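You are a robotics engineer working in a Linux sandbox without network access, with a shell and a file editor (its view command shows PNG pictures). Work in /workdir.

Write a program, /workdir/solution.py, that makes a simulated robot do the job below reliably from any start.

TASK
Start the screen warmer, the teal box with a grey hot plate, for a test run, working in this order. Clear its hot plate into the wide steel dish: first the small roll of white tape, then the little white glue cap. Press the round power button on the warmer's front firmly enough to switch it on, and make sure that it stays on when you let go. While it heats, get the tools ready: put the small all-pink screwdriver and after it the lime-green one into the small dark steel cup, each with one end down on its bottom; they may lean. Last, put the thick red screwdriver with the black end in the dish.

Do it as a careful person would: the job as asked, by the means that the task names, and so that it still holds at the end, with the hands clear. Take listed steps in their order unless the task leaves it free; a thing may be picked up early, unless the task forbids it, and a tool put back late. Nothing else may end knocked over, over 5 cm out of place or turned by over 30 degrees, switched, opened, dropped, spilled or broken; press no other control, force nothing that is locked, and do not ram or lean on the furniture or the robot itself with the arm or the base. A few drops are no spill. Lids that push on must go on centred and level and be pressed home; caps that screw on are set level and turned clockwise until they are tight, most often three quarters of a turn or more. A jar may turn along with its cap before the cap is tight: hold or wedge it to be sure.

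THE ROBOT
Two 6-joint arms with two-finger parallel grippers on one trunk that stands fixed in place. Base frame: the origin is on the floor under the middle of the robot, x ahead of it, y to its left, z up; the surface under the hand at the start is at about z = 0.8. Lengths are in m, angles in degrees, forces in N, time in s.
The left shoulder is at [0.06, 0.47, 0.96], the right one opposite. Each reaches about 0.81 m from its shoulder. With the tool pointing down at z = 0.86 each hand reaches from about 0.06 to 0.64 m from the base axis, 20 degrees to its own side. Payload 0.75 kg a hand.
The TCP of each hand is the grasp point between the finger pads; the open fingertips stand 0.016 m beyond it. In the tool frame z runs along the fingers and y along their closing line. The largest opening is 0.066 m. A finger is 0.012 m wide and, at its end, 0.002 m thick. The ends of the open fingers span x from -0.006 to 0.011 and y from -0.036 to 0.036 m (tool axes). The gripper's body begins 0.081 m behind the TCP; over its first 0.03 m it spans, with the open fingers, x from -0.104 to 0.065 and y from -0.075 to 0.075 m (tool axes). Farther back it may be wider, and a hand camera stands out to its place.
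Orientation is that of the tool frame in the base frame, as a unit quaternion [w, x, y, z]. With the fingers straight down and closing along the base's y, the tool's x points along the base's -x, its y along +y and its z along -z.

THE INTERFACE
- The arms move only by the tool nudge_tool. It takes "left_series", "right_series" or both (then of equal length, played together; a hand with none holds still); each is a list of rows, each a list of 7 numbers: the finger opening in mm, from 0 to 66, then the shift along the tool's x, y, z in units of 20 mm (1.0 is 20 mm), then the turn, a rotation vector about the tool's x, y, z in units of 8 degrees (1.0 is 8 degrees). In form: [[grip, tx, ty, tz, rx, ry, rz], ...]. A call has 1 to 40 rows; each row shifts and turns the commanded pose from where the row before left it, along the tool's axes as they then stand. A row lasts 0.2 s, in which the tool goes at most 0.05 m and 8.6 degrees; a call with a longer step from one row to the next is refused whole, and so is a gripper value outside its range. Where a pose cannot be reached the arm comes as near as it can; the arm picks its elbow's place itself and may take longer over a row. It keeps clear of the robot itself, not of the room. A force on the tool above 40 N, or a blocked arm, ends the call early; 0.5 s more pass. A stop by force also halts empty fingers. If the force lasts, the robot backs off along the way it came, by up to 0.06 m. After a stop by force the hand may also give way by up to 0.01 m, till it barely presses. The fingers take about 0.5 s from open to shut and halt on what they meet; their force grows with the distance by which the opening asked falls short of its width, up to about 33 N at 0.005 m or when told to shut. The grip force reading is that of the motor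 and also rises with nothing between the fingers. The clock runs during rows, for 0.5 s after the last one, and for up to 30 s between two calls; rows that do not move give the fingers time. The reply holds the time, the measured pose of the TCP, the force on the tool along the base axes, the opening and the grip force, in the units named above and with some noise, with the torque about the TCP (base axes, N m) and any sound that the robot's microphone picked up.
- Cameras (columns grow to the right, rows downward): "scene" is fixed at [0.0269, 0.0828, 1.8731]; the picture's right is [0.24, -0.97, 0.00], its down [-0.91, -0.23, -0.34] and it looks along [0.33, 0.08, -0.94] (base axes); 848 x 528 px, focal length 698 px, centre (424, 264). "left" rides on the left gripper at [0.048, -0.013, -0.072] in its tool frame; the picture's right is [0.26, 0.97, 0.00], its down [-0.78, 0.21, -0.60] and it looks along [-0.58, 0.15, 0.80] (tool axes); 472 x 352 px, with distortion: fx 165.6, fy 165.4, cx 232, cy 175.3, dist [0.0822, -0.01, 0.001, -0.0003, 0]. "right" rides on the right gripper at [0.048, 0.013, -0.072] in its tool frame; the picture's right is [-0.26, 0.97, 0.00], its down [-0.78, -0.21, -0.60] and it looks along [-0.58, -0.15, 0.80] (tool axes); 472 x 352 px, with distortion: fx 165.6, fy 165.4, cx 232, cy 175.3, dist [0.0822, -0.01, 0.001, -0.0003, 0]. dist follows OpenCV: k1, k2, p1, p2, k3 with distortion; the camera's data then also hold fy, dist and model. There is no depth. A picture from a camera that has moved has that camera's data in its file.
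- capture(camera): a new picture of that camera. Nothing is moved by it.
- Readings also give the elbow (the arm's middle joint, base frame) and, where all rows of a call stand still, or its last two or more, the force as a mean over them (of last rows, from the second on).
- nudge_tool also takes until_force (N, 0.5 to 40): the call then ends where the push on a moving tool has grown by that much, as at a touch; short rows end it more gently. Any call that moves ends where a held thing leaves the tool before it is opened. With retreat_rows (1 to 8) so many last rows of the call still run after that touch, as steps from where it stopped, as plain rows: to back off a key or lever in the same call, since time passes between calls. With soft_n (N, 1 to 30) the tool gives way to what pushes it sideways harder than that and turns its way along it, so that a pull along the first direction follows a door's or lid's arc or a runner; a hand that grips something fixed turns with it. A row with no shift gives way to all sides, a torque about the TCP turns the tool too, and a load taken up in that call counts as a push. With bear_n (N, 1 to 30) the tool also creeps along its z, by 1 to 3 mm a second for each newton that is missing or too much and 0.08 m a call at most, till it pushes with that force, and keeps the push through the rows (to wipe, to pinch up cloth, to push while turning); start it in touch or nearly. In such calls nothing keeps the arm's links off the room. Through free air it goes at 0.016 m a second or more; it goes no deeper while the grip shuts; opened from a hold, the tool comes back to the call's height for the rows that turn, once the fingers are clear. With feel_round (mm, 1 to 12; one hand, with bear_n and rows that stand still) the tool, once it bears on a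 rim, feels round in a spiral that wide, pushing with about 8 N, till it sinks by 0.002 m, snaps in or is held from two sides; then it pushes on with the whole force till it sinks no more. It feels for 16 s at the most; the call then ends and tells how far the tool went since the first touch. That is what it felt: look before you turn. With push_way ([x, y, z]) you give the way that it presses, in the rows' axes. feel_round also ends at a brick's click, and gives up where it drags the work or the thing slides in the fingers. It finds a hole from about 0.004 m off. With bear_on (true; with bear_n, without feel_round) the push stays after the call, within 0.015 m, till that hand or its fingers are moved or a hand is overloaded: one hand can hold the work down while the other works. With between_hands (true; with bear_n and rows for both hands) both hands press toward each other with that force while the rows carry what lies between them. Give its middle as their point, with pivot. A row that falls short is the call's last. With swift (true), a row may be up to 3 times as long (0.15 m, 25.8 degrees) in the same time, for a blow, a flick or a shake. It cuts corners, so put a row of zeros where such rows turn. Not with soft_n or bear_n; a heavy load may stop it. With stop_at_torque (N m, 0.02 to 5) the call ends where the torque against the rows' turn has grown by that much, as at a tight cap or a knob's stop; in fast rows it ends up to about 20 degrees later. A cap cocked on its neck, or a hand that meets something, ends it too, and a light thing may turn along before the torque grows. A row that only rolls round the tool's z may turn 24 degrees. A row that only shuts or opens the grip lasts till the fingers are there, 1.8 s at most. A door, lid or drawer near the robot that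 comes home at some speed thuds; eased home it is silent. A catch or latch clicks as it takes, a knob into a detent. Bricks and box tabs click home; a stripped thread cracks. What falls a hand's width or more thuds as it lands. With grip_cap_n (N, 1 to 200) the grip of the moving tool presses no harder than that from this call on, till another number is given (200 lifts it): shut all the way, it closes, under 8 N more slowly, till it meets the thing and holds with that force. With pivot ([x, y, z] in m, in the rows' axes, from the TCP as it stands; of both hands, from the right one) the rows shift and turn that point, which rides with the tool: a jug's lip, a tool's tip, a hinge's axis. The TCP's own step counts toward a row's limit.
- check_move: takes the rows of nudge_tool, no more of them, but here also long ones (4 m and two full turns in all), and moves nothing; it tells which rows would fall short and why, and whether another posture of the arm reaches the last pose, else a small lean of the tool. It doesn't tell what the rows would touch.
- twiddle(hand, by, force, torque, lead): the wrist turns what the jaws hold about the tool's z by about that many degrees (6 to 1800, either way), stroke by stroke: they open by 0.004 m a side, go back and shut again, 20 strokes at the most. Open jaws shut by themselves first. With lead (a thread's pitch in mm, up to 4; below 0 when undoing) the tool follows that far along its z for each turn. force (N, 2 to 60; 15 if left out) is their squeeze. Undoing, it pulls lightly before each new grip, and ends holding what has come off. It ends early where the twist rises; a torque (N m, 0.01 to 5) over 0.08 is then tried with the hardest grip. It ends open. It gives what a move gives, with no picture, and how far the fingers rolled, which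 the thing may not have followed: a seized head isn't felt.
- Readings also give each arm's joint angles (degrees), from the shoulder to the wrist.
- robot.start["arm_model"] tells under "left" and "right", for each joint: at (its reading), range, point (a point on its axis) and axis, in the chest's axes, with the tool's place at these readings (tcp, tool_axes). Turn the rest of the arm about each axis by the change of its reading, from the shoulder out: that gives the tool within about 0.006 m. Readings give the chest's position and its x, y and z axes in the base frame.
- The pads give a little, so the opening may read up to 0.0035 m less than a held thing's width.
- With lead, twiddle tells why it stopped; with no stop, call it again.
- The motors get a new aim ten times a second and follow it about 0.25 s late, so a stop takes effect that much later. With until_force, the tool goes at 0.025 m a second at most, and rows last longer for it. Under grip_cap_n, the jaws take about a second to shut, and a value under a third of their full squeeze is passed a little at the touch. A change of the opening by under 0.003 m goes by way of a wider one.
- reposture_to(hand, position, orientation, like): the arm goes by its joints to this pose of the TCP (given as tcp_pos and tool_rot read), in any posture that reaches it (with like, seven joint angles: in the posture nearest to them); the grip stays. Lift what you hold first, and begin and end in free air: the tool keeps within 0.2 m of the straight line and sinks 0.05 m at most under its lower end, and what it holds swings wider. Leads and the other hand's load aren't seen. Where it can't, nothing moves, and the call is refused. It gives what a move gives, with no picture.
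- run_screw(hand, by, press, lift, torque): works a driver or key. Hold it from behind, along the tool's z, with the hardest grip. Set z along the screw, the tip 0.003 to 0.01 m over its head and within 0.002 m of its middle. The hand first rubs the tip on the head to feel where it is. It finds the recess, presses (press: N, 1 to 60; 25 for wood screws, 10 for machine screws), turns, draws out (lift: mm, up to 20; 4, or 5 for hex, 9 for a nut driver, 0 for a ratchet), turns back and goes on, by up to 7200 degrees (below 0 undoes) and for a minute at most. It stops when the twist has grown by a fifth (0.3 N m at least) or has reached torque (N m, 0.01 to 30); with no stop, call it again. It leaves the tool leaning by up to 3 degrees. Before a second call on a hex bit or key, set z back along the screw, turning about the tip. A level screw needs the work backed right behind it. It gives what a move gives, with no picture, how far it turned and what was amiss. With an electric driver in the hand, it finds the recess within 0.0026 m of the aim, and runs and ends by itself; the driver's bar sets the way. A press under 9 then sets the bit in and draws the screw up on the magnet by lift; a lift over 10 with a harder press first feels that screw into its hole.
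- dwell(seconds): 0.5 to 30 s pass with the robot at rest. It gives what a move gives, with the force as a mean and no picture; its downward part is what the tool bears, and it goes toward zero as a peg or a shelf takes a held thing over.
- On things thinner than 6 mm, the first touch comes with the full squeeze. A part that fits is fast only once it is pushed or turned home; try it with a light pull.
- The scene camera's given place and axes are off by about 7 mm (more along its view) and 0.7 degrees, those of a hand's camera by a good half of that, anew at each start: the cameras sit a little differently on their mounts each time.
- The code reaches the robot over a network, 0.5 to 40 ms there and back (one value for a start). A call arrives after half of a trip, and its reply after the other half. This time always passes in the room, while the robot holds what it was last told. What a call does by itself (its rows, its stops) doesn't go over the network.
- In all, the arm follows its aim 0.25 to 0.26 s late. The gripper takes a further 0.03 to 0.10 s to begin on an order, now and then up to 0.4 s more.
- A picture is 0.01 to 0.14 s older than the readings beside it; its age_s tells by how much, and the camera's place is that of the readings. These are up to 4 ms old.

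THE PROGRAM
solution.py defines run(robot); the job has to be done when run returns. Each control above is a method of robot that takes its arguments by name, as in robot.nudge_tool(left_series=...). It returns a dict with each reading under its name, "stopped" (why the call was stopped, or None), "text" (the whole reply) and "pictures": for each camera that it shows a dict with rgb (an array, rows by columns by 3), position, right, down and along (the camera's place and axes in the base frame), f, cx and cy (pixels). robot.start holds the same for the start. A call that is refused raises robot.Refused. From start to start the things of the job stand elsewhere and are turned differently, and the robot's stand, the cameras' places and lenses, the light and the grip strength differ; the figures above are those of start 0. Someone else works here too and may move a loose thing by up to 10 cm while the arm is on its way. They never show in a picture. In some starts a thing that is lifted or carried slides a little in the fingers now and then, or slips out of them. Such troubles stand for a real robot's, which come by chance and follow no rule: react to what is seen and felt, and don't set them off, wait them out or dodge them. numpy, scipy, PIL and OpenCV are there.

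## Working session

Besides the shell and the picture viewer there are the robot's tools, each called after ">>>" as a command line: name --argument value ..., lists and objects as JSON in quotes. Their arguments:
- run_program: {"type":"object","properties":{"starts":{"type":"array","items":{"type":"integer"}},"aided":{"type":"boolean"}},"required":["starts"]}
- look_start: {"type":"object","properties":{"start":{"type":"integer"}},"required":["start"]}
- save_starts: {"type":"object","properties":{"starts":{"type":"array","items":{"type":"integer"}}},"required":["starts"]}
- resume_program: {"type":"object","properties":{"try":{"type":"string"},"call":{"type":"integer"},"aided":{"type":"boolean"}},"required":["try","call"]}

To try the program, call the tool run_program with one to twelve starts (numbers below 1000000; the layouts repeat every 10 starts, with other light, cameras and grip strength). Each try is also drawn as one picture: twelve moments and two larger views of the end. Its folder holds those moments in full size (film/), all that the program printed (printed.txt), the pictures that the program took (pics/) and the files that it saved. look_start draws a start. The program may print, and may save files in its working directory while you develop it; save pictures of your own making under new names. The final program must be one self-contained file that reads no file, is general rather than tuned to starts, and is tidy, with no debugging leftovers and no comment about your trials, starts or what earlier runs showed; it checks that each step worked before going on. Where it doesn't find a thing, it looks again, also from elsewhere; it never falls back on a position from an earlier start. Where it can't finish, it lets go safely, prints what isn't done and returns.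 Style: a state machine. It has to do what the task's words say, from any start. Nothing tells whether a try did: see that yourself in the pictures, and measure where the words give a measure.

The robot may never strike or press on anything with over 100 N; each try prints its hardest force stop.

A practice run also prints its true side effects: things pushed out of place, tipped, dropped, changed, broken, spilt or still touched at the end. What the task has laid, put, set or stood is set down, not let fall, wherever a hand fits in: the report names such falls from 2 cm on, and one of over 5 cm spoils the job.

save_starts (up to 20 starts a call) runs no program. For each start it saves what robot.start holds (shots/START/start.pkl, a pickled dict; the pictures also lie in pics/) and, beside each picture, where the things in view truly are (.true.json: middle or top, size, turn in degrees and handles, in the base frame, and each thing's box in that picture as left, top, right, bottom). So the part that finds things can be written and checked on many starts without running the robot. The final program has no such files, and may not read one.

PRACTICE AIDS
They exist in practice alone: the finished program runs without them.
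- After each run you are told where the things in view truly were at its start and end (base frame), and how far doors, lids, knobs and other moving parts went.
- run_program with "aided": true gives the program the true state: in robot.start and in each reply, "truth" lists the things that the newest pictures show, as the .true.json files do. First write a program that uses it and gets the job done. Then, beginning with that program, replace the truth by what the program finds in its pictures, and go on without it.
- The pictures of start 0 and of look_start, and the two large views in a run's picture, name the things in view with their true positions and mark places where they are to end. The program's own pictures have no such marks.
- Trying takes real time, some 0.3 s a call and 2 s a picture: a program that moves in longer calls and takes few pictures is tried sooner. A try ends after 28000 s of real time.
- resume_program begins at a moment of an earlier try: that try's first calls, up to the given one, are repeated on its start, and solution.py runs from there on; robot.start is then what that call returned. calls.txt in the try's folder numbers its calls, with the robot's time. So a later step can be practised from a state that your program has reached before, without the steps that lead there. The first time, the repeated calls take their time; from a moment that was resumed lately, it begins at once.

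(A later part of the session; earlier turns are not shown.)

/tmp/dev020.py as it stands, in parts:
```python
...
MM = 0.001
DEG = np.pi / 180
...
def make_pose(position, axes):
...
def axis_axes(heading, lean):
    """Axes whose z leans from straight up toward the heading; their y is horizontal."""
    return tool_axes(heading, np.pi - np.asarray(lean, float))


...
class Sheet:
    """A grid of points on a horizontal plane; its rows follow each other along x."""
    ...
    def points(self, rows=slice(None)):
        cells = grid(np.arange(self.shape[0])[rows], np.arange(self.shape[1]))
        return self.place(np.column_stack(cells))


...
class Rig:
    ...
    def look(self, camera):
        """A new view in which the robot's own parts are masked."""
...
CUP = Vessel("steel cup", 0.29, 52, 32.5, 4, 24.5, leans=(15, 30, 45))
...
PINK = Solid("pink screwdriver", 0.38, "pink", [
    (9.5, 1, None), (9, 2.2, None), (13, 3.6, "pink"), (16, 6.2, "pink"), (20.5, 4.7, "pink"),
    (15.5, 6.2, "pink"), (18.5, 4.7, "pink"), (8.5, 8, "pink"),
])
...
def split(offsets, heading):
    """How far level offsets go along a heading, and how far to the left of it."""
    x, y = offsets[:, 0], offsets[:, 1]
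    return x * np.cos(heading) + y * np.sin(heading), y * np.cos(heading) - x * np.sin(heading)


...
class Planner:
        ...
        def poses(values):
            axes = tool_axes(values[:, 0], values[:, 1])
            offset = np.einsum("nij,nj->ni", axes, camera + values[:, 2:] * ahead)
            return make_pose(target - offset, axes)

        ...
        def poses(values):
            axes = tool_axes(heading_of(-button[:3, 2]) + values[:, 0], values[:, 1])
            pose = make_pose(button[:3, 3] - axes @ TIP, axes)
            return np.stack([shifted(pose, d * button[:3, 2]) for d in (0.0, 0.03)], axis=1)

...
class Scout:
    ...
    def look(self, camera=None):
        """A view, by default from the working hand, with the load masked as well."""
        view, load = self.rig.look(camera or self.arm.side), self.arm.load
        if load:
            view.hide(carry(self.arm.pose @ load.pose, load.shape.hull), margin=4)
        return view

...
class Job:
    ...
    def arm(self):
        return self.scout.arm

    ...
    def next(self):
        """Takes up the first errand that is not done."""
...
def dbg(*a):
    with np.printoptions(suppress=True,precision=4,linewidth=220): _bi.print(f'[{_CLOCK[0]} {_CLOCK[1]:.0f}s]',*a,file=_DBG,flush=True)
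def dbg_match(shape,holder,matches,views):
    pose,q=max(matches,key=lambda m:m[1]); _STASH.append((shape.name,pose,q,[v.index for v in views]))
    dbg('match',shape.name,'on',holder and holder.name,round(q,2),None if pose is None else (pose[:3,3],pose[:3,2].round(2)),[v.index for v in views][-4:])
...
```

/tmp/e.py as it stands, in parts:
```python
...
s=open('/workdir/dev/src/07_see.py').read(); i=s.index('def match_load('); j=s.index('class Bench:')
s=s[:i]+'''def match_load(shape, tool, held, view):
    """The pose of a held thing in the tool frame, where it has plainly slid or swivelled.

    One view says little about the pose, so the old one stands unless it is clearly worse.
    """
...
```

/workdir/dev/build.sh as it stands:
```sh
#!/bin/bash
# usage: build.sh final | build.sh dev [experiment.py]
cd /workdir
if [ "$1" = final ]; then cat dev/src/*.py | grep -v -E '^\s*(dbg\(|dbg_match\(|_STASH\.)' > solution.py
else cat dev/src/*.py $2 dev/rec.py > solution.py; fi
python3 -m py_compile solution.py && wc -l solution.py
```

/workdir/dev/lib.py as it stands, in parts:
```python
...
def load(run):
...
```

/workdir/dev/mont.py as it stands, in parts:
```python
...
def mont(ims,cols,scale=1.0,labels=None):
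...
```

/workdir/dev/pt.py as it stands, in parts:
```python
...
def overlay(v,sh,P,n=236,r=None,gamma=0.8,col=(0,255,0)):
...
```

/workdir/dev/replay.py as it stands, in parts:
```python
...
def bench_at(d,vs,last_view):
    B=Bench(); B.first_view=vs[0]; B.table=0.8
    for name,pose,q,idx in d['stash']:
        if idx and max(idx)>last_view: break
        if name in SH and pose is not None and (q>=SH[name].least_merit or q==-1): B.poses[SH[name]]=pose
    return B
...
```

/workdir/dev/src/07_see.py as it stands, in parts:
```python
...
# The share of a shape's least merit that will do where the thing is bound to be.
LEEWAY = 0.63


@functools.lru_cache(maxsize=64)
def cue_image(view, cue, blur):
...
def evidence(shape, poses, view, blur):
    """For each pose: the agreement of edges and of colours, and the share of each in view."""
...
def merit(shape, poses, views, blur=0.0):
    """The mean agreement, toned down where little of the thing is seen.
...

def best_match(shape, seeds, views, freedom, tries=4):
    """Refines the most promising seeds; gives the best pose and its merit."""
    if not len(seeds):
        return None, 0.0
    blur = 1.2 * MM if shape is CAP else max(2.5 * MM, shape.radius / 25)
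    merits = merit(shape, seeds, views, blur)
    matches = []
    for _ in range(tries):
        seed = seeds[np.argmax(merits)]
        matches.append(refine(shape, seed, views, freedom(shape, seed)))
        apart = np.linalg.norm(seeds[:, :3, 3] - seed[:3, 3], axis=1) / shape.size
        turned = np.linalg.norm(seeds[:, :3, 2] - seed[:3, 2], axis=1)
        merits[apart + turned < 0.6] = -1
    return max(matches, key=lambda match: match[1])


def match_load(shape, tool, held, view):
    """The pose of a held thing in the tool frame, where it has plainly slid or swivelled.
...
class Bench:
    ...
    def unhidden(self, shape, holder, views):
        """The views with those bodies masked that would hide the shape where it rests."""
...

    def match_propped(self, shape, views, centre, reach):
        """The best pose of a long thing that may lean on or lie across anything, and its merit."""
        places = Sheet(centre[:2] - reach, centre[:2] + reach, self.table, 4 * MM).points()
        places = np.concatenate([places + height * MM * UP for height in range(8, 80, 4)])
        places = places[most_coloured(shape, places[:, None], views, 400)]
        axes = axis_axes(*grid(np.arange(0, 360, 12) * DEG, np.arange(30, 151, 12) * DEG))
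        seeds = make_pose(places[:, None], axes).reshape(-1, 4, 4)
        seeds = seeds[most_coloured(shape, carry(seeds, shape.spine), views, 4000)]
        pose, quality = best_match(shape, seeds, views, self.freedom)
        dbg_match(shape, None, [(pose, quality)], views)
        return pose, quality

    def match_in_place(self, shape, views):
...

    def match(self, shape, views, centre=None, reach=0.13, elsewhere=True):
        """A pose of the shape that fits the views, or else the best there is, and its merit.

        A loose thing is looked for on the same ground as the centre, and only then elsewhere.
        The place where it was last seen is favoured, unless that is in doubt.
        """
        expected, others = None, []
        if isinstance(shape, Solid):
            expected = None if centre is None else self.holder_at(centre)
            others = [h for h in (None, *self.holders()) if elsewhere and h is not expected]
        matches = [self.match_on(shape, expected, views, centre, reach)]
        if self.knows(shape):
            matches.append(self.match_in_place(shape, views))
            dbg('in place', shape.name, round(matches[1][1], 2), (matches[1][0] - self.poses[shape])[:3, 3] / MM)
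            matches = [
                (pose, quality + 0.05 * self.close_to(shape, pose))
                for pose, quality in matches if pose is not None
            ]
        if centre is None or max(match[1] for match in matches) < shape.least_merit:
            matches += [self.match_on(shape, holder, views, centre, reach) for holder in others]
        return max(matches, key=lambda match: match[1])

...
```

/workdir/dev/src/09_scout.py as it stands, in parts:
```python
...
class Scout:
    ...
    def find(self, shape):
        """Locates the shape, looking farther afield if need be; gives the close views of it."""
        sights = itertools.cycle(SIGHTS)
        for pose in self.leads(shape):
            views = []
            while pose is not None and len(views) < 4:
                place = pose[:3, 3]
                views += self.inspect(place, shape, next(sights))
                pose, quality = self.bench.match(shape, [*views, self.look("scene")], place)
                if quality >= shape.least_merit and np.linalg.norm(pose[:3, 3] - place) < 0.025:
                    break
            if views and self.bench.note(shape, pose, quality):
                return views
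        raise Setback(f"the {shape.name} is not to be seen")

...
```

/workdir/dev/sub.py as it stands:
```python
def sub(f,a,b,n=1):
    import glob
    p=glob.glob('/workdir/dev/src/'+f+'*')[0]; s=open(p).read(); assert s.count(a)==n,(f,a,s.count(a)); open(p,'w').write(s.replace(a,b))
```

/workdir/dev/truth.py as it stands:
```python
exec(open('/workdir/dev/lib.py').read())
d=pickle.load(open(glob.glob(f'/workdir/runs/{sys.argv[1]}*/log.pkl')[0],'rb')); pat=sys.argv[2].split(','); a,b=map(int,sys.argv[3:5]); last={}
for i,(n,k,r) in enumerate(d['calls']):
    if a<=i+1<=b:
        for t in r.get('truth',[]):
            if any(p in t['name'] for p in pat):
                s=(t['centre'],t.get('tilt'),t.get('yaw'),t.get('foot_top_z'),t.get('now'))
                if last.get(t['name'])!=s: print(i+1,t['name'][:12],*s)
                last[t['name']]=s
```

```bash
cd /workdir && python3 - <<'E'
exec(open('dev/sub.py').read())
sub('07','''    def match_propped(self, shape, views, centre, reach):
        """The best pose of a long thing that may lean on or lie across anything, and its merit."""
        places = Sheet(centre[:2] - reach, centre[:2] + reach, self.table, 4 * MM).points()
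''','''    def match_propped(self, shape, views, centre):
        """The best pose of a long thing that may lean on or lie across anything, and its merit.

        With so much freedom it fits more by chance, and has to fit better for that.
        """
        places = Sheet(centre[:2] - NEARBY, centre[:2] + NEARBY, self.table, 4 * MM).points()
''')
sub('07','''        dbg_match(shape, None, [(pose, quality)], views)
        return pose, quality
''','''        dbg('propped', shape.name, round(quality, 2), pose[:3, 3], pose[:3, 2])
        return pose, quality - 0.1
''')
sub('07','''LEEWAY = 0.63
''','''LEEWAY = 0.63
# How far round its last place a thing is first looked for.
NEARBY = 0.13
''')
sub('07','reach=0.13','reach=NEARBY',2)
sub('07','''def best_match(shape, seeds, views, freedom, tries=4):''','''def best_of(matches):
    return max(matches, key=lambda match: match[1])


def best_match(shape, seeds, views, freedom, tries=4):''')
sub('07','''    return max(matches, key=lambda match: match[1])


def match_load''','''    return best_of(matches)


def match_load''')
sub('07','''        return max(matches, key=lambda match: match[1])
''','''        return best_of(matches)
''',2)
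sub('07','''        if centre is None or max(match[1] for match in matches) < shape.least_merit:''','''        if centre is None or best_of(matches)[1] < shape.least_merit:''')
sub('09','''                pose, quality = self.bench.match(shape, [*views, self.look("scene")], place)
''','''                seen = [*views, self.look("scene")]
                matches = [self.bench.match(shape, seen, place)]
                if shape.slender:
                    matches.append(self.bench.match_propped(shape, seen, place))
                pose, quality = best_of(matches)
''')
E
grep -n 'key=lambda' dev/src/*.py; cat dev/inject.py; cat dev/ghost.py | head -40; cat dev/sum.sh dev/ends.py
```

```text
dev/src/07_see.py:137:    return max(matches, key=lambda match: match[1])
dev/src/08_plan.py:132:            climbs.sort(key=lambda climb: -climb[1])
dev/src/08_plan.py:162:        spare, waypoints = max(routes, key=lambda route: route[0])
dev/src/09_scout.py:36:        for arm in sorted(self.planners, key=lambda arm: arm is not self.arm):
dev/src/09_scout.py:91:        for arm in sorted(self.planners, key=lambda arm: arm is not self.arm):
dev/src/09_scout.py:96:        pose, cost, arm = min(options, key=lambda option: option[1])
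dev/src/10_job.py:106:        way = min(ways, key=lambda way: costs[way] + 0.2 * self.tried[way] ** 2)


# ---- experiment: lose loads on the way
_send=Arm.send; _INJ={}
def _send2(self,aims,**o):
    if not _INJ:
        r=np.random.default_rng(int(abs(self.rig.robot.start['pictures']['scene']['position'][0])*1e6))
        things=[TAPE,CAP,PINK,GREEN,RED]
        for i in r.choice(5,3,replace=False): _INJ[things[i]]=int(r.integers(6,60))
        dbg('INJECT plan',[(k.name,v) for k,v in _INJ.items()])
    sh=self.load and self.load.shape
    if sh in _INJ and _INJ[sh]>0:
        if _INJ[sh]>len(aims): _INJ[sh]-=len(aims)
        else:
            _send(self,aims[:_INJ[sh]],**o); _INJ[sh]=0
            self.grip=self.opening+0.008; _send(self,[self.aim]*3); self.grip=0.0; _send(self,[self.aim]*3)
            dbg('INJECT dropped',sh.name,self.pose[:3,3],self.opening)
            self.aim,self.lag=self.read_pose(),np.zeros(6)
            raise Setback('injected drop')
    _send(self,aims,**o)
Arm.send=_send2
# replays a recorded run against a built solution; reports peak memory per method and row mismatches
import sys,pickle,glob,time,os,numpy as np
run,path=sys.argv[1],sys.argv[2] if len(sys.argv)>2 else '/tmp/final.py'
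d=pickle.load(open(glob.glob(f'/workdir/runs/{run}*/log.pkl')[0],'rb'))
for i,x in enumerate(d['views']): np.save(f'/tmp/ghost_{os.getpid()}_{i}.npy',x['view'].pop('rgb'))
class Stop(BaseException): pass
class Robot:
    Refused=type('Refused',(Exception,),{})
    start=d['start']; i=0; v=0; worst=0
    def __getattr__(s,n):
        def f(**k):
            if s.i>=len(d['calls']) or d['calls'][s.i][0]!=n: print('diverged at',s.i+1); raise Stop
            _,k0,r=d['calls'][s.i]; s.i+=1; r=dict(r)
            for a in k0:
                if a.endswith('series'):
                    e=np.abs(np.sum(k0[a],0)-np.sum(k.get(a,[[1e3]*7]),0))[1:].max()
                    if e>max(s.worst,0.05)*1.5: s.worst=e; print('rows differ at',s.i,round(e,2))
            if n=='capture':
                x=d['views'][s.v]['view']; P=x['read_pose']
                r['pictures']={k['camera']:dict(rgb=np.load(f'/tmp/ghost_{os.getpid()}_{s.v}.npy'),position=P[:3,3],right=P[:3,0],down=P[:3,1],along=P[:3,2],f=x['focal'][0],fy=x['focal'][1],cx=x['centre'][0],cy=x['centre'][1],dist=x['distortion'])}; s.v+=1
            return r
        return f
base=rss(); G={'__name__':'__main__'}; exec(compile(open(path).read(),path,'exec'),G); print('base',base,'imports',rss())
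S={}
def watch(cls,name):
    f=getattr(G[cls],name)
    def g(*a,**k):
        try: return f(*a,**k)
        finally:
            key=cls+'.'+name+(' '+a[1].name if len(a)>1 and hasattr(a[1],'name') else ''); s=S.setdefault(key,[0,0,0,0]); h=rss('VmHWM')
            s[:]=s[0]+1,s[1]+time.process_time()-t,max(s[2],h),max(s[3],h-r0)
    setattr(G[cls],name,g)
for c,n in [('Features','__init__'),('Features','match'),('Calibration','_step'),('Bench','match_on'),('Bench','match_in_place'),('Bench','match_button'),('Transfer','plan'),('Transfer','replan'),('Planner','viewpoint'),('Planner','route'),('Scout','check_load')]: watch(c,n)
try: G['run'](Robot())
except Stop: pass
finally:
    for f in glob.glob(f'/tmp/ghost_{os.getpid()}_*'): os.remove(f)
for k,s in S.items(): print(f'{k:46s} n {s[0]:3d} cpu {s[1]:6.1f} peak {s[2]:5d} rise {s[3]:5d}')
#!/bin/bash
# usage: sum.sh RUNPREFIX ; one line of key numbers per start
for d in /workdir/runs/$1*; do python3 - $d <<'P'
import sys,re
d=sys.argv[1]; L=open(d+'/dbg.txt').read().split('\n'); o={}
for l in L:
    m=re.match(r'\[(\d+) \d+s\] (load|follow|in place|replan|plans|button|gone\?)\s*(.*)',l)
    if not m: continue
    k,r=m.group(2),m.group(3)
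    if k=='plans': v=min(map(float,re.findall(r'[\d.]+',r))); n=''
    else:
        n=re.match(r'[a-z\- ]*',r).group(0).strip(); v=float(re.search(r'-?\d+\.\d+',r).group(0)); n={'steel dish':'dish','steel cup':'cup'}.get(n,n[:4])
    o.setdefault(k,{}).setdefault(n,[]).append(v)
print(d.split('/')[-1],[l for l in L if 'cpu' in l])
for k in o:
    print('  ',k,*( [f'{n}:{min(v):.2f}' for n,v in o[k].items()] if k not in('plans','replan') else [f'{x:.1f}' for x in o[k]['']]))
print('  ',*[l[:110] for l in L if 'SETBACK' in l or 'SLID' in l or 'Traceback' in l],sep='\n    ')
P
done
# usage: ends.py RUNPREFIX ; (aided runs) jumps of things between calls while not in the hand, and the last true states
import pickle,glob,sys,numpy as np
N={'tape roll':'tape','glue cap':'cap','pink screwdriver':'pink','green screwdriver':'green','red screwdriver':'red','steel parts dish':'dish','steel rinse cup':'cup','screen warmer':'warmer'}
for f in sorted(glob.glob(f'/workdir/runs/{sys.argv[1]}*/log.pkl')):
    d=pickle.load(open(f,'rb')); last={}; first={}; ev=[]
    for i,(n,k,r) in enumerate(d['calls']):
        for t in r.get('truth',[]):
            if t['name'] not in N: continue
            nm=N[t['name']]; c=np.array(t['centre']); first.setdefault(nm,c)
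            if nm in last:
                j,c0,held0,_=last[nm]
            held=any(0.0025<r.get(s+'_opening',1)<0.04 and r.get(s+'_grip_force',0)>5 and np.linalg.norm(c-r[s+'_tcp_pos'])<0.05 for s in('left','right'))
            if nm in last and not held:
                m=c-c0
                if (not held0 and np.linalg.norm(m)>0.0035) or (held0 and np.linalg.norm(m)>0.007): ev.append(f"{i+1}:{nm}{'*'*held0}{np.round(m*1000).astype(int).tolist()}".replace(' ',''))
            last[nm]=(i,c,held,t.get('tilt'))
    print(f.split('/')[-2],' '.join(ev))
    if last:
        D=last['dish'][1]; C=last['cup'][1]
        print('    ',' '.join(f"{nm} r{np.linalg.norm((last[nm][1]-V)[:2])*1000:.0f} z{last[nm][1][2]:.3f}" for nm,V in(('tape',D),('cap',D),('pink',C),('green',C),('red',D)) if nm in last),'| moved',' '.join(f"{nm} {np.linalg.norm(last[nm][1]-first[nm])*1000:.0f}" for nm in('dish','cup','warmer')))
```

```bash
cd /workdir && cat > dev/t16.py <<'E'
exec(open('/workdir/dev/replay.py').read())
import re
for run in sys.argv[1:]:
    d,vs,rig=load(run)
    txt=open(glob.glob(f'/workdir/runs/{run}/dbg.txt')[0]).read().split('\n')
    for i,l in enumerate(txt):
        m=re.match(r'\[(\d+) .*===== PUT (pink|lime)',l)
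        if not m: continue
        c0=int(m.group(1)); c1=next(int(re.match(r'\[(\d+)',x).group(1)) for x in txt[i+1:] if '=====' in x)
        V=[v for v in vs if c0<v.call<=c1 and v.camera!='scene']
        v=V[-1]; B=bench_at(d,vs,v.index); pose=B.poses[CUP]
        rig.readings=v.readings; arm=rig.arms[v.camera]; P0=arm.pose; out=[]
        for c in range(v.call-1,c1):
            r=d['calls'][c][2]
            if v.camera+'_tcp_pos' not in r: continue
            rig.readings=r; s=copy.copy(v); s.pose=arm.pose@np.linalg.inv(P0)@v.pose
            clear=B.unhidden(CUP,None,[s])[0]
            out.append(f"{arm.pose[2,3]:.3f}:{evidence(CUP,pose[None],clear,0)[1,0,0]:.2f}")
        print(run,m.group(2),*out[:7])
E
python3 dev/t16.py 020_start217 020_start218 020_start240 020_start242 020_start244 020_start249 019_start216 019_start219 019_start223 019_start231
```

```text
020_start217 pink 0.912:0.00 0.917:0.00 0.889:0.00 0.875:0.00 0.874:0.00 0.874:0.00 0.875:0.00
020_start217 lime 0.951:0.04 0.954:0.03 0.931:0.11 0.927:0.15 0.899:0.31 0.884:0.45 0.885:0.46
020_start218 pink 0.942:0.00 0.915:0.00 0.890:0.00 0.887:0.00 0.870:0.00 0.870:0.00 0.870:0.00
020_start218 lime 0.924:0.16 0.899:0.28 0.880:0.41 0.881:0.38 0.881:0.38 0.881:0.39 0.881:0.39
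020_start240 pink 0.950:0.00 0.922:0.11 0.895:0.37 0.894:0.37 0.897:0.36 0.883:0.54 0.882:0.54
020_start240 lime 0.958:0.00 0.960:0.00 0.934:0.05 0.932:0.07 0.906:0.22 0.888:0.36 0.887:0.37
020_start242 pink 0.948:0.00 0.954:0.00 0.925:0.11 0.924:0.13 0.900:0.33 0.897:0.37 0.880:0.63
020_start242 lime 0.954:0.00 0.923:0.00 0.899:0.00 0.883:0.00 0.883:0.00 0.883:0.00 0.883:0.00
020_start244 pink 0.949:0.00 0.950:0.00 0.922:0.04 0.899:0.26 0.882:0.43 0.882:0.43 0.882:0.43
020_start244 lime 0.959:0.00 0.932:0.07 0.929:0.09 0.906:0.26 0.888:0.35 0.888:0.35 0.888:0.35
020_start249 pink 0.944:0.00 0.947:0.00 0.922:0.20 0.920:0.20 0.895:0.46 0.894:0.50 0.877:0.73
020_start249 lime 0.929:0.29 0.903:0.37 0.886:0.46 0.886:0.46 0.886:0.45 0.886:0.46 0.886:0.46
019_start216 pink 0.948:0.00 0.920:0.00 0.919:0.00 0.897:0.00 0.895:0.00 0.876:0.00 0.876:0.00
019_start216 lime 0.929:0.16 0.904:0.38 0.888:0.51 0.888:0.51 0.888:0.52 0.888:0.51 0.889:0.49
019_start219 pink 0.939:0.00 0.944:0.00 0.922:0.00 0.918:0.00 0.917:0.00 0.891:0.00 0.872:0.00
019_start219 lime 0.961:0.00 0.934:0.00 0.908:0.16 0.891:0.32 0.891:0.31 0.891:0.32 0.891:0.32
019_start223 pink 0.918:0.25 0.921:0.22 0.923:0.19 0.905:0.37 0.900:0.42 0.897:0.46 0.880:0.83
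019_start223 lime 0.960:0.00 0.931:0.03 0.905:0.24 0.888:0.45 0.887:0.45 0.887:0.46 0.887:0.47
019_start231 pink 0.952:0.00 0.921:0.15 0.922:0.13 0.924:0.11 0.905:0.29 0.899:0.35 0.883:0.64
019_start231 lime 0.958:0.00 0.967:0.00 0.964:0.00 0.933:0.08 0.909:0.28 0.891:0.54 0.891:0.54
```

```bash
cd /workdir && bash dev/build.sh dev dev/inject2.py
```

```text
2431 solution.py
```

>>> run_program --starts '[250,262,264,267]' --aided true

```text
start 250: the program ran to its end; ended at 2714 s after 1118 calls; force stops 0; side effects: none; picture: runs/022_start250/film.png
truly, at the start (base frame, m): tape roll middle [0.425, 0.58, 0.891], turned -90.0 degrees; steel parts dish middle [0.595, -0.019, 0.821], turned -90.0 degrees; glue cap middle [0.355, 0.58, 0.895], turned -90.0 degrees; screen warmer key middle [0.313, 0.57, 0.837], slid to -0.0 (shut 0.0, open 0.002); pink screwdriver middle [0.498, -0.232, 0.806], turned 83.0 degrees; steel rinse cup middle [0.31, 0.096, 0.826], turned -158.0 degrees; green screwdriver middle [0.383, 0.239, 0.807], turned -144.0 degrees; red screwdriver middle [0.499, 0.164, 0.808], turned -104.0 degrees; bottle cap middle [0.36, -0.494, 0.98], turned -152.0 degrees; alcohol bottle middle [0.36, -0.494, 0.893], turned -152.0 degrees; microfibre cloth middle [0.438, -0.424, 0.805], its own corners [[0.376, -0.418, 0.803], [0.391, -0.463, 0.804], [0.496, -0.44, 0.806], [0.473, -0.374, 0.803]], 44% lying open; black wrapper middle [0.437, -0.499, 0.8], its own corners [[0.399, -0.48, 0.8], [0.409, -0.534, 0.8], [0.476, -0.518, 0.8], [0.465, -0.465, 0.801]], 100% lying open; camera module middle [0.475, -0.449, 0.806], turned -115.0 degrees; broad tweezer leg middle [0.362, -0.365, 0.81], turned to -0.0 degrees (shut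 0.0, open 4.0); old battery middle [0.49, -0.432, 0.802], turned -124.0 degrees; broad tweezers middle [0.36, -0.367, 0.806], turned -125.0 degrees
truly, at the end (base frame, m): tape roll middle [0.612, 0.025, 0.821], turned 103.0 degrees; steel parts dish middle [0.592, -0.016, 0.821], turned -89.0 degrees; glue cap middle [0.562, -0.02, 0.825], turned -60.0 degrees; pink screwdriver middle [0.317, 0.108, 0.843], turned 93.0 degrees; steel rinse cup middle [0.311, 0.096, 0.826], turned -154.0 degrees; green screwdriver middle [0.307, 0.105, 0.85], turned 51.0 degrees; red screwdriver middle [0.618, -0.018, 0.835], turned -48.0 degrees; screen warmer middle [0.39, 0.65, 0.842], turned -90.0 degrees; alcohol bottle middle [0.36, -0.494, 0.893], turned -152.0 degrees; main board middle [0.35, -0.83, 0.801], turned -78.0 degrees; screen warmer cord middle [0.366, 0.913, 0.81]; red lead middle [0.476, -0.598, 0.805]; black wrapper middle [0.437, -0.499, 0.8], its own corners [[0.399, -0.48, 0.8], [0.409, -0.534, 0.8], [0.476, -0.518, 0.8], [0.465, -0.465, 0.801]], 100% lying open; pliers middle [0.35, -0.958, 0.808], turned -10.0 degrees
truly, parts that move: screen warmer key slides from 0 (shut) to 2 (open) mm: -0 at the start, -0 to 1.5 on the way, -0 at the end; broad tweezer leg turns from 0 (shut) to 4 (open) degrees: -0 at the start, -0 to -0 on the way, -0 at the end; green swivel cap turns from 0 (shut) to 360 (open) degrees: 0 at the start, -1.9 to 1.1 on the way, 1.1 at the end; gold swivel cap turns from 0 (shut) to 360 (open) degrees: 0.1 at the start, 0.1 to 0.1 on the way, 0.1 at the end; red swivel cap turns from 0 (shut) to 360 (open) degrees: -0 at the start, -1.9 to -0 on the way, -1.9 at the end; fine tweezer leg turns from 0 (shut) to 6 (open) degrees: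 -0 at the start, -0 to -0 on the way, -0 at the end; pink swivel cap turns from 0 (shut) to 360 (open) degrees: -0 at the start, -23.4 to -0 on the way, -21.8 at the end; battery starter key slides from 0 (shut) to 2 (open) mm: -0 at the start, -0 to -0 on the way, -0 at the end
Setback while trying to put the tape roll in the dish: the tape roll is no longer where it was
Setback while trying to put the pink screwdriver in the cup: the pink screwdriver is no longer where it was
Setback while trying to put the lime-green screwdriver in the cup: the lime-green screwdriver is not seen resting in the steel cup
Setback while trying to put the red screwdriver in the dish: the red screwdriver is no longer where it was
Setback while trying to put the red screwdriver in the dish: an earlier step no longer holds
Setback while trying to put the pink screwdriver in the cup: the pink screwdriver is not to be seen
Setback while trying to put the pink screwdriver in the cup: the pink screwdriver is not to be seen
Setback while trying to put the pink screwdriver in the cup: the pink screwdriver is not to be seen
Setback while trying to put the pink screwdriver in the cup: the pink screwdriver is not to be seen
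Setback while trying to put the pink screwdriver in the cup: the pink screwdriver is not to be seen
Setback while trying to put the pink screwdriver in the cup: the pink screwdriver is not to be seen
Setback while trying to put the pink screwdriver in the cup: the pink screwdriver is not to be seen
Setback while trying to put the pink screwdriver in the cup: the pink screwdriver is not to be seen
Setback while trying to put the pink screwdriver in the cup: the pink screwdriver is not to be seen
Not done: put the pink screwdriver in the cup.

start 262: the program ran to its end; ended at 811 s after 357 calls; force stops 0; side effects: none; picture: runs/022_start262/film.png
truly, at the start (base frame, m): tape roll middle [0.425, 0.58, 0.891], turned -90.0 degrees; steel parts dish middle [0.595, -0.019, 0.821], turned -90.0 degrees; glue cap middle [0.355, 0.58, 0.895], turned -90.0 degrees; screen warmer key middle [0.313, 0.57, 0.837], slid to -0.0 (shut 0.0, open 0.002); pink screwdriver middle [0.498, -0.232, 0.806], turned 83.0 degrees; steel rinse cup middle [0.414, 0.087, 0.826], turned -110.0 degrees; green screwdriver middle [0.383, 0.239, 0.807], turned -144.0 degrees; red screwdriver middle [0.499, 0.163, 0.808], turned -104.0 degrees; screen film middle [0.344, -0.078, 0.811], turned -172.0 degrees; opened phone middle [0.344, -0.075, 0.807], turned 8.0 degrees; speaker mesh middle [0.323, -0.188, 0.803], turned -142.0 degrees; silicone repair mat middle [0.378, -0.163, 0.802], turned -90.0 degrees; green swivel cap middle [0.336, 0.204, 0.81], turned to 0.0 degrees (shut 0.0, open 360.0); phone back cover middle [0.48, -0.077, 0.808], turned 94.0 degrees; red swivel cap middle [0.43, 0.18, 0.809], turned to -0.0 degrees (shut 0.0, open 360.0); gold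 screwdriver middle [0.431, 0.33, 0.806], turned 11.0 degrees
truly, at the end (base frame, m): tape roll middle [0.576, -0.016, 0.821], turned 125.0 degrees; steel parts dish middle [0.594, -0.018, 0.821], turned -91.0 degrees; glue cap middle [0.577, 0.015, 0.825], turned -29.0 degrees; screen warmer key middle [0.313, 0.57, 0.837], slid to -0.0 (shut 0.0, open 0.002); pink screwdriver middle [0.426, 0.094, 0.843], turned 58.0 degrees; steel rinse cup middle [0.414, 0.087, 0.826], turned -110.0 degrees; green screwdriver middle [0.404, 0.076, 0.846], turned -123.0 degrees; red screwdriver middle [0.617, -0.042, 0.838], turned -55.0 degrees; screen warmer middle [0.39, 0.65, 0.842], turned -90.0 degrees; alcohol bottle middle [0.36, -0.494, 0.893], turned -152.0 degrees; main board middle [0.35, -0.83, 0.801], turned -78.0 degrees; screen warmer cord middle [0.366, 0.912, 0.81]; pliers middle [0.349, -0.958, 0.808], turned -10.0 degrees; red lead middle [0.476, -0.598, 0.805]; black wrapper middle [0.437, -0.499, 0.8], its own corners [[0.398, -0.48, 0.8], [0.409, -0.534, 0.8], [0.476, -0.518, 0.8], [0.465, -0.465, 0.801]], 100% lying open
truly, parts that move: screen warmer key slides from 0 (shut) to 2 (open) mm: -0 at the start, -0 to 1.5 on the way, -0 at the end; green swivel cap turns from 0 (shut) to 360 (open) degrees: 0 at the start, -0.7 to 0 on the way, -0.5 at the end; red swivel cap turns from 0 (shut) to 360 (open) degrees: -0 at the start, -3.9 to 0.9 on the way, -3.9 at the end; gold swivel cap turns from 0 (shut) to 360 (open) degrees: 0.1 at the start, 0.1 to 0.1 on the way, 0.1 at the end; broad tweezer leg turns from 0 (shut) to 4 (open) degrees: -0 at the start, -0 to -0 on the way, -0 at the end; fine tweezer leg turns from 0 (shut) to 6 (open)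 degrees: -0 at the start, -0 to -0 on the way, -0 at the end; pink swivel cap turns from 0 (shut) to 360 (open) degrees: -0 at the start, -4.4 to -0 on the way, -4.4 at the end; battery starter key slides from 0 (shut) to 2 (open) mm: -0 at the start, -0 to -0 on the way, -0 at the end
Setback while trying to put the tape roll in the dish: the steel dish is no longer where it was
Setback while trying to put the glue cap in the dish: the glue cap is no longer where it was
Setback while trying to put the lime-green screwdriver in the cup: the lime-green screwdriver is no longer where it was
The job is done.

start 264: the program ran to its end; ended at 945 s after 416 calls; force stops 0; side effects: none; picture: runs/022_start264/film.png
truly, at the start (base frame, m): tape roll middle [0.425, 0.58, 0.891], turned -90.0 degrees; steel parts dish middle [0.595, -0.019, 0.821], turned -90.0 degrees; glue cap middle [0.355, 0.58, 0.895], turned -90.0 degrees; screen warmer key middle [0.313, 0.57, 0.837], slid to -0.0 (shut 0.0, open 0.002); pink screwdriver middle [0.498, -0.232, 0.806], turned 83.0 degrees; steel rinse cup middle [0.439, 0.067, 0.826], turned 26.0 degrees; green screwdriver middle [0.383, 0.239, 0.807], turned -144.0 degrees; red screwdriver middle [0.499, 0.164, 0.808], turned -104.0 degrees; screen film middle [0.344, -0.078, 0.811], turned -172.0 degrees; opened phone middle [0.344, -0.075, 0.807], turned 8.0 degrees; pry pick middle [0.371, -0.057, 0.802], turned -80.0 degrees; green swivel cap middle [0.335, 0.204, 0.81], turned to 0.0 degrees (shut 0.0, open 360.0); speaker mesh middle [0.323, -0.188, 0.803], turned -142.0 degrees; silicone repair mat middle [0.378, -0.163, 0.802], turned -90.0 degrees; phone back cover middle [0.48, -0.077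, 0.808], turned 94.0 degrees; red swivel cap middle [0.43, 0.18, 0.809], turned to -0.0 degrees (shut 0.0, open 360.0)
truly, at the end (base frame, m): tape roll middle [0.587, 0.004, 0.821], turned 93.0 degrees; steel parts dish middle [0.595, -0.019, 0.821], turned -90.0 degrees; glue cap middle [0.564, -0.023, 0.825], turned 52.0 degrees; screen warmer key middle [0.313, 0.57, 0.837], slid to -0.0 (shut 0.0, open 0.002); pink screwdriver middle [0.462, 0.082, 0.842], turned 67.0 degrees; steel rinse cup middle [0.462, 0.067, 0.826], turned 32.0 degrees; green screwdriver middle [0.46, 0.053, 0.846], turned -109.0 degrees; red screwdriver middle [0.624, -0.023, 0.835], turned 130.0 degrees; screen warmer middle [0.39, 0.65, 0.842], turned -90.0 degrees; alcohol bottle middle [0.36, -0.494, 0.893], turned -152.0 degrees; main board middle [0.35, -0.83, 0.801], turned -78.0 degrees; screen warmer cord middle [0.366, 0.913, 0.81]; pliers middle [0.35, -0.958, 0.808], turned -10.0 degrees; red lead middle [0.476, -0.598, 0.805]; black wrapper middle [0.437, -0.499, 0.8], its own corners [[0.399, -0.48, 0.8], [0.409, -0.534, 0.8], [0.476, -0.518, 0.8], [0.465, -0.465, 0.801]], 100% lying open
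truly, parts that move: screen warmer key slides from 0 (shut) to 2 (open) mm: -0 at the start, -0 to 1.5 on the way, -0 at the end; green swivel cap turns from 0 (shut) to 360 (open) degrees: 0 at the start, -1.5 to 1.4 on the way, 1.4 at the end; red swivel cap turns from 0 (shut) to 360 (open) degrees: -0 at the start, -7.9 to -0 on the way, -7.9 at the end; gold swivel cap turns from 0 (shut) to 360 (open) degrees: 0.1 at the start, 0.1 to 0.1 on the way, 0.1 at the end; broad tweezer leg turns from 0 (shut) to 4 (open) degrees: -0 at the start, -0 to -0 on the way, -0 at the end; fine tweezer leg turns from 0 (shut) to 6 (open) degrees: -0 at the start, -0 to -0 on the way, -0 at the end; pink swivel cap turns from 0 (shut) to 360 (open) degrees: -0 at the start, -0 to 3 on the way, 3 at the end; battery starter key slides from 0 (shut) to 2 (open) mm: -0 at the start, -0 to -0 on the way, -0 at the end
Setback while trying to put the pink screwdriver in the cup: the pink screwdriver is no longer where it was
Setback while trying to put the lime-green screwdriver in the cup: the lime-green screwdriver is not seen resting in the steel cup
Setback while trying to put the red screwdriver in the dish: the red screwdriver is no longer where it was
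The job is done.

start 267: the program ran to its end; ended at 871 s after 380 calls; force stops 0; side effects: none; picture: runs/022_start267/film.png
truly, at the start (base frame, m): tape roll middle [0.425, 0.58, 0.891], turned -90.0 degrees; steel parts dish middle [0.595, -0.019, 0.821], turned -90.0 degrees; glue cap middle [0.355, 0.58, 0.895], turned -90.0 degrees; screen warmer key middle [0.313, 0.57, 0.837], slid to -0.0 (shut 0.0, open 0.002); pink screwdriver middle [0.498, -0.232, 0.806], turned 83.0 degrees; steel rinse cup middle [0.439, 0.065, 0.826], turned -120.0 degrees; green screwdriver middle [0.383, 0.239, 0.807], turned -144.0 degrees; red screwdriver middle [0.499, 0.164, 0.808], turned -104.0 degrees; screen film middle [0.344, -0.078, 0.811], turned -172.0 degrees; opened phone middle [0.344, -0.075, 0.807], turned 8.0 degrees; pry pick middle [0.371, -0.057, 0.802], turned -80.0 degrees; green swivel cap middle [0.335, 0.204, 0.81], turned to 0.0 degrees (shut 0.0, open 360.0); speaker mesh middle [0.323, -0.188, 0.803], turned -142.0 degrees; silicone repair mat middle [0.378, -0.163, 0.802], turned -90.0 degrees; red swivel cap middle [0.43, 0.18, 0.809], turned to -0.0 degrees (shut 0.0, open 360.0); phone back cover middle [0.48, -0.077, 0.808], turned 94.0 degrees
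truly, at the end (base frame, m): tape roll middle [0.567, -0.026, 0.821], turned 119.0 degrees; steel parts dish middle [0.593, -0.018, 0.821], turned -93.0 degrees; glue cap middle [0.593, 0.014, 0.825], turned 41.0 degrees; screen warmer key middle [0.314, 0.57, 0.837], slid to -0.0 (shut 0.0, open 0.002); pink screwdriver middle [0.449, 0.073, 0.843], turned 69.0 degrees; steel rinse cup middle [0.439, 0.065, 0.826], turned -120.0 degrees; green screwdriver middle [0.436, 0.079, 0.845], turned 42.0 degrees; red screwdriver middle [0.602, -0.044, 0.835], turned 160.0 degrees; screen warmer middle [0.39, 0.65, 0.842], turned -90.0 degrees; main board middle [0.35, -0.83, 0.801], turned -78.0 degrees; screen warmer cord middle [0.366, 0.913, 0.81]; pliers middle [0.35, -0.958, 0.808], turned -10.0 degrees; red lead middle [0.476, -0.598, 0.805]
truly, parts that move: screen warmer key slides from 0 (shut) to 2 (open) mm: -0 at the start, -0 to 1.5 on the way, -0 at the end; green swivel cap turns from 0 (shut) to 360 (open) degrees: 0 at the start, 0 to 1.4 on the way, 1.4 at the end; red swivel cap turns from 0 (shut) to 360 (open) degrees: -0 at the start, -0 to 5.6 on the way, 5.6 at the end; gold swivel cap turns from 0 (shut) to 360 (open) degrees: 0.1 at the start, 0.1 to 0.1 on the way, 0.1 at the end; broad tweezer leg turns from 0 (shut) to 4 (open) degrees: -0 at the start, -0 to -0 on the way, -0 at the end; fine tweezer leg turns from 0 (shut) to 6 (open) degrees: -0 at the start, -0 to -0 on the way, -0 at the end; pink swivel cap turns from 0 (shut) to 360 (open) degrees: -0 at the start, -4.4 to -0 on the way, -4.4 at the end; battery starter key slides from 0 (shut) to 2 (open) mm: -0 at the start, -0 to -0 on the way, -0 at the end
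Setback while trying to put the glue cap in the dish: the glue cap is no longer where it was
Setback while trying to put the glue cap in the dish: the steel dish is no longer where it was
Setback while trying to put the lime-green screwdriver in the cup: the lime-green screwdriver is no longer where it was
Setback while trying to put the red screwdriver in the dish: the red screwdriver is no longer where it was
The job is done.
```

```bash
cd /workdir && python3 dev/ends.py 022; n=$(grep -n '===== REVIEW' runs/022_start250/dbg.txt | head -1 | cut -d: -f1); grep -v -E 'step|moved|viewpoint|gone' runs/022_start250/dbg.txt | awk '/INJECT put/{f=1} f' | cut -c1-165 | head -130 | grep -v ' 0.0 None'
```

```text
022_start250 148:tape*[25,23,0] 285:cup[1,5,4] 287:green*[13,18,-13] 289:green[9,9,-4] 290:pink[-1,-9,-2] 290:cup[-1,-7,-5] 290:green[-3,-10,1] 361:green*[2,6,-6] 436:red*[6,-10,-9]
     tape r46 z0.821 cap r30 z0.825 pink r13 z0.843 green r10 z0.850 red r26 z0.835 | moved dish 4 cup 1 warmer 0
022_start262 224:pink*[-1,-1,-8] 291:pink[2,-3,1] 336:red*[1,-2,-10]
     tape r18 z0.821 cap r37 z0.825 pink r14 z0.843 green r15 z0.846 red r33 z0.838 | moved dish 1 cup 0 warmer 0
022_start264 121:cap*[0,0,-8] 253:green*[1,-1,-39] 299:pink[7,3,1] 299:cup[11,2,0] 301:pink[5,0,-1] 301:cup[6,-1,0] 302:pink[5,0,0] 302:cup[6,-1,0] 395:red*[12,-10,-14]
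     tape r24 z0.821 cap r31 z0.825 pink r15 z0.842 green r14 z0.846 red r29 z0.835 | moved dish 0 cup 23 warmer 0
022_start267 158:tape*[-8,-12,0] 292:pink[7,-5,1] 292:green*[5,16,-13] 359:red*[5,-7,-15]
     tape r27 z0.821 cap r32 z0.825 pink r13 z0.843 green r14 z0.845 red r28 z0.835 | moved dish 2 cup 0 warmer 0
[276 614s] INJECT put steel cup [31.2277 60.6064  0.    ]
[276 614s] replan 0.49 [  16.6882    8.8018 -126.0717   35.8839   -0.4038]
[278 624s] load lime-green screwdriver 0.58 0.58 [0.668  0.6703] [ 0.3842 -0.3155  0.9111 -0.      1.4053  0.4159] 90
[285 634s]   touch [0.3278 0.5524 0.8534] [ 4.1 -2.7  5.4]
[290 642s] ===== CHECK lime-green screwdriver
[297 651s] match steel cup on None 0.48 (array([0.3128, 0.0978, 0.8246]), array([0., 0., 1.])) [92, 93, 94]
[297 651s] in place steel cup 0.08 [-3.481  -1.596   3.9196]
[302 663s] match steel cup on None 0.47 (array([0.3125, 0.098 , 0.825 ]), array([0., 0., 1.])) [93, 95, 96, 97]
[302 663s] in place steel cup 0.09 [-2.9328 -0.9067  4.6021]
[302 663s] match pink screwdriver on steel cup 0.4 (array([0.3147, 0.1145, 0.8453]), array([0.04, 0.65, 0.76])) [92, 93, 95, 96]
[302 663s] in place pink screwdriver 0.39 [-1.8176 -0.6627  0.8119]
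[302 663s] match lime-green screwdriver on steel cup 0.1 (array([0.3344, 0.1153, 0.8541]), array([0.49, 0.16, 0.85])) [92, 93, 95, 96]
[302 663s] CHECK missing ['lime-green screwdriver']
[306 674s] match lime-green screwdriver on steel cup 0.08 (array([0.3362, 0.1137, 0.8536]), array([0.47, 0.17, 0.86])) [95, 96, 98, 99]
[306 674s] CHECK missing ['lime-green screwdriver']
[310 682s] match lime-green screwdriver on steel cup 0.06 (array([0.3293, 0.1172, 0.8554]), array([0.51, 0.16, 0.85])) [98, 99, 100, 101]
[310 682s] CHECK missing ['lime-green screwdriver']
[310 682s] SETBACK the lime-green screwdriver is not seen resting in the steel cup
[310 682s] ===== RECOVER lime-green screwdriver
[315 690s] ===== NEXT lime-green screwdriver
[316 690s] ===== FIND lime-green screwdriver
[321 701s] match lime-green screwdriver on None 0.32 (array([0.3557, 0.1486, 0.8098]), array([-0.46, -0.89,  0.04])) [103, 104, 105]
[321 701s] propped lime-green screwdriver 0.4 [0.3565 0.1526 0.8316] [-0.483  -0.6736  0.5595]
[326 714s] match lime-green screwdriver on None 0.16 (array([0.3498, 0.1532, 0.8084]), array([-0.67, -0.74, -0.03])) [104, 106, 107, 108]
[326 714s] match lime-green screwdriver on steel cup 0.1 (array([0.3247, 0.1149, 0.8452]), array([0.51, 0.58, 0.63])) [104, 106, 107, 108]
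[326 714s] propped lime-green screwdriver 0.45 [0.3575 0.1552 0.8317] [-0.4853 -0.7162  0.5015]
[328 724s] match lime-green screwdriver on None 0.55 (array([0.3566, 0.151 , 0.8089]), array([-0.53, -0.84,  0.04])) [109]
[333 736s] match lime-green screwdriver on None 0.28 (array([0.3661, 0.1399, 0.8112]), array([-0.22, -0.98, -0.03])) [110, 111, 112]
[333 736s] propped lime-green screwdriver 0.51 [0.3565 0.1539 0.8324] [-0.468  -0.6847  0.5587]
[333 736s] ===== PICK lime-green screwdriver
[333 736s] plans [0.87 0.88 4.06 3.37]
[333 736s] grasp [ 8.2172 75.2412 -0.5581] place [ -3.3883 -18.3223  62.0839  18.4846  -5.5833]
[338 757s] follow lime-green screwdriver 0.71 [-0.982  -0.4201  0.0351] 113
[340 759s] follow lime-green screwdriver 0.7 [0.2077 0.58   0.1136] 114
[342 762s]   touch [-1.5602 -1.124   1.7185] [ 0.2 -0.6  5.3]
[344 765s] gripped 0.0115 0.0134 22.8
[345 767s] ===== CARRY lime-green screwdriver
[346 767s] load lime-green screwdriver 0.48 0.53 [0.598  0.6554] [-2.8981  1.0809  0.1627  0.     -5.8177  1.1602] 115
[349 771s] follow steel cup 0.62 [-0.7312  0.4638 -0.381 ] 116
[349 771s] ===== PUT lime-green screwdriver
[349 771s] replan 0.75 [-11.6528 -14.3079  68.061   18.6619  -0.2369]
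[352 782s] load lime-green screwdriver 0.53 0.56 [0.6519 0.6727] [-2.2852 -0.1194  0.0745  0.0502 -7.0123  0.7184] 118
[359 792s]   touch [-0.606  -0.8949 -1.2389] [-6.5 21.4  3.2]
[364 800s] ===== CHECK lime-green screwdriver
[373 824s] match steel cup on None 0.43 (array([0.3124, 0.0979, 0.825 ]), array([0., 0., 1.])) [120, 121, 122]
[373 824s] in place steel cup 0.43 [ 0.5708 -0.6922  0.214 ]
[373 824s] match pink screwdriver on steel cup 0.24 (array([0.3242, 0.1325, 0.8512]), array([-0.19,  0.51,  0.84])) [120, 121]
[373 824s] in place pink screwdriver 0.17 [ 4.8835  0.2975 -1.5881]
[373 824s] match lime-green screwdriver on steel cup 0.49 (array([0.3152, 0.1134, 0.8523]), array([0.07, 0.49, 0.87])) [120, 121]
[373 824s] CHECK missing ['pink screwdriver']
[377 834s] match pink screwdriver on steel cup 0.22 (array([0.3174, 0.1143, 0.8451]), array([0.02, 0.71, 0.71])) [120, 121, 123, 124]
[377 834s] CHECK missing ['pink screwdriver']
[381 847s] match pink screwdriver on steel cup 0.25 (array([0.318 , 0.1144, 0.8452]), array([-0.02,  0.68,  0.73])) [123, 124, 125, 126]
[381 847s] CHECK missing []
[381 847s] ===== NEXT lime-green screwdriver
[382 847s] ===== FIND red screwdriver
[387 860s] match red screwdriver on None 0.47 (array([0.4898, 0.1695, 0.808 ]), array([-0.97,  0.23, -0.  ])) [128, 129, 130]
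[387 860s] in place red screwdriver 0.47 [ 0.6118 -0.8215  0.5354]
[387 860s] propped red screwdriver 0.47 [0.4898 0.1695 0.8076] [-0.9751  0.2217  0.0013]
[387 860s] ===== PICK red screwdriver
[387 860s] INJECT plan red screwdriver [44.1839 59.7023  0.    ]
[387 860s] plans [0.48 0.67]
[387 860s] grasp [ 4.9236 59.7683 -0.0544] place [-46.9236  34.9795 143.9097 108.      -2.1457]
[392 881s] follow red screwdriver 0.14 [ 1.0993 -0.6416  0.3597] 131
[392 881s] SETBACK the red screwdriver is no longer where it was
[392 881s] ===== RECOVER red screwdriver
[397 888s] ===== NEXT red screwdriver
[398 888s] ===== FIND red screwdriver
[405 900s] match red screwdriver on None 0.4 (array([0.4849, 0.17  , 0.8078]), array([-0.97,  0.25, -0.01])) [133, 134, 135]
[405 900s] propped red screwdriver 0.38 [0.4868 0.1708 0.8092] [-0.8704  0.4413  0.2182]
[410 912s] match red screwdriver on None 0.48 (array([0.4909, 0.1683, 0.8063]), array([-0.98,  0.21, -0.02])) [134, 136, 137, 138]
[410 912s] propped red screwdriver 0.47 [0.493  0.1677 0.8058] [-0.9705  0.2365  0.0474]
[410 912s] ===== PICK red screwdriver
[410 912s] plans [0.51 0.68]
[410 912s] grasp [ 3.0341 87.6581 -0.0115] place [ -43.8243  -37.2885 -146.4588  104.3188   47.0981]
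[414 929s] follow red screwdriver 0.54 [-0.4706  1.3226 -0.1671] 139
[416 931s] follow red screwdriver 0.5 [-0.3971  0.144  -0.2095] 140
[418 935s]   touch [-0.4     1.0936 -0.0445] [-5.2  1.9  3.8]
[420 937s] gripped 0.0133 0.016800000000000002 24.0
[421 940s] ===== CARRY red screwdriver
[422 940s] load red screwdriver 0.52 0.6 [0.5584 0.6022] [-3.5878  1.4329  0.1904 -0.     -4.3022  0.7839] 141
[425 945s] follow steel dish 0.61 [-0.1533  0.3755 -0.2019] 142
[425 945s] ===== PUT red screwdriver
[425 945s] replan 0.57 [ -43.7388  -37.3242 -146.4354  104.5199   46.851 ]
[427 951s] load red screwdriver 0.46 0.58 [0.4768 0.6107] [-3.5507  2.2578  1.09    0.     -4.2323  0.8912] 144
[434 960s]   touch [-0.6158  0.1601 -0.4748] [ 0.5 -1.7  5.1]
[439 968s] ===== CHECK red screwdriver
[447 985s] match steel dish on None 0.55 (array([ 0.5933, -0.013 ,  0.8197]), array([0., 0., 1.])) [146, 147, 148]
[447 985s] in place steel dish 0.55 [ 0.0229 -0.8118  0.2602]
[447 985s] match tape roll on steel dish 0.52 (array([0.6128, 0.0283, 0.8209]), array([0., 0., 1.])) [146, 147]
[447 985s] in place tape roll 0.53 [0.0828 0.1667 0.6579]
[447 985s] match glue cap on steel dish 0.52 (array([ 0.5629, -0.017 ,  0.8245]), array([0., 0., 1.])) [146, 147]
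[447 985s] in place glue cap 0.52 [-0.0602  0.1086  0.5089]
[447 985s] match red screwdriver on steel dish 0.51 (array([ 0.6131, -0.0207,  0.8309]), array([-0.82, -0.54, -0.19])) [146, 147]
[447 985s] CHECK missing []
[447 985s] CHECK missing []
[447 985s] CHECK missing []
[447 985s] ===== NEXT red screwdriver
[447 985s] ===== REVIEW red screwdriver
[452 998s] match steel cup on None 0.54 (array([0.3126, 0.0975, 0.8245]), array([0., 0., 1.])) [149, 150, 151]
[452 998s] in place steel cup 0.55 [ 0.3132 -0.429  -0.4833]
[452 998s] match pink screwdriver on steel cup 0.2 (array([0.3135, 0.1281, 0.8575]), array([-0.01,  0.34,  0.94])) [149, 150]
[452 998s] in place pink screwdriver 0.16 [-0.3307 -0.9036  0.2679]
[452 998s] match lime-green screwdriver on steel cup 0.63 (array([0.3087, 0.1104, 0.8539]), array([0.06, 0.48, 0.88])) [149, 150]
[452 998s] in place lime-green screwdriver 0.61 [-6.5931 -2.8725  0.9293]
[452 998s] CHECK missing ['pink screwdriver']
[456 1008s] match pink screwdriver on steel cup 0.17 (array([0.3162, 0.1121, 0.8432]), array([0.03, 0.7 , 0.71])) [149, 150, 152, 153]
[456 1008s] CHECK missing ['pink screwdriver']
[460 1020s] match pink screwdriver on steel cup 0.19 (array([0.3182, 0.1144, 0.8459]), array([-0.02,  0.7 ,  0.71])) [152, 153, 154, 155]
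[460 1020s] CHECK missing ['pink screwdriver']
[464 1032s] button 0.706539000471187 [0.3095 0.5727 0.8355] [156, 157]
[464 1032s] display [ 26.  65. 244. 251.] 157
[464 1032s] ===== RECOVER red screwdriver
[469 1039s] ===== NEXT red screwdriver
[470 1039s] ===== FIND pink screwdriver
[475 1051s] match pink screwdriver on steel cup 0.24 (array([0.3184, 0.1145, 0.8427]), array([-0.01,  0.68,  0.73])) [159, 160, 161]
[475 1051s] match pink screwdriver on None 0.12 (array([0.3522, 0.1341, 0.805 ]), array([ 0.64,  0.76, -0.08])) [159, 160, 161]
```

```bash
cd /workdir && cat > dev/t17.py <<'E'
exec(open('/workdir/dev/replay.py').read())
d,vs,rig=load('022_start250')
B=bench_at(d,vs,155)
P=make_pose((0.3182,0.1144,0.8445),axis_axes(np.pi/2,45*DEG))
idx=[120,121,123,124,125,126,149,150,152,153,154,155]
wr('m',mont([overlay(vs[i],PINK,P,n=300) for i in idx],6,labels=idx))
E
python3 dev/t17.py; python3 dev/truth.py 022_start250 'green screw,pink screw' 350 460 | tail -4
```

```text
358 green screwd [0.307, 0.101, 0.873] 160 61.0 [0.82, 0.926] None
359 green screwd [0.305, 0.099, 0.856] 159 61.0 [0.803, 0.91] None
361 pink screwdr [0.317, 0.108, 0.843] 137 93.0 [0.802, 0.884] None
361 green screwd [0.307, 0.105, 0.85] 147 51.0 [0.8, 0.9] None
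```

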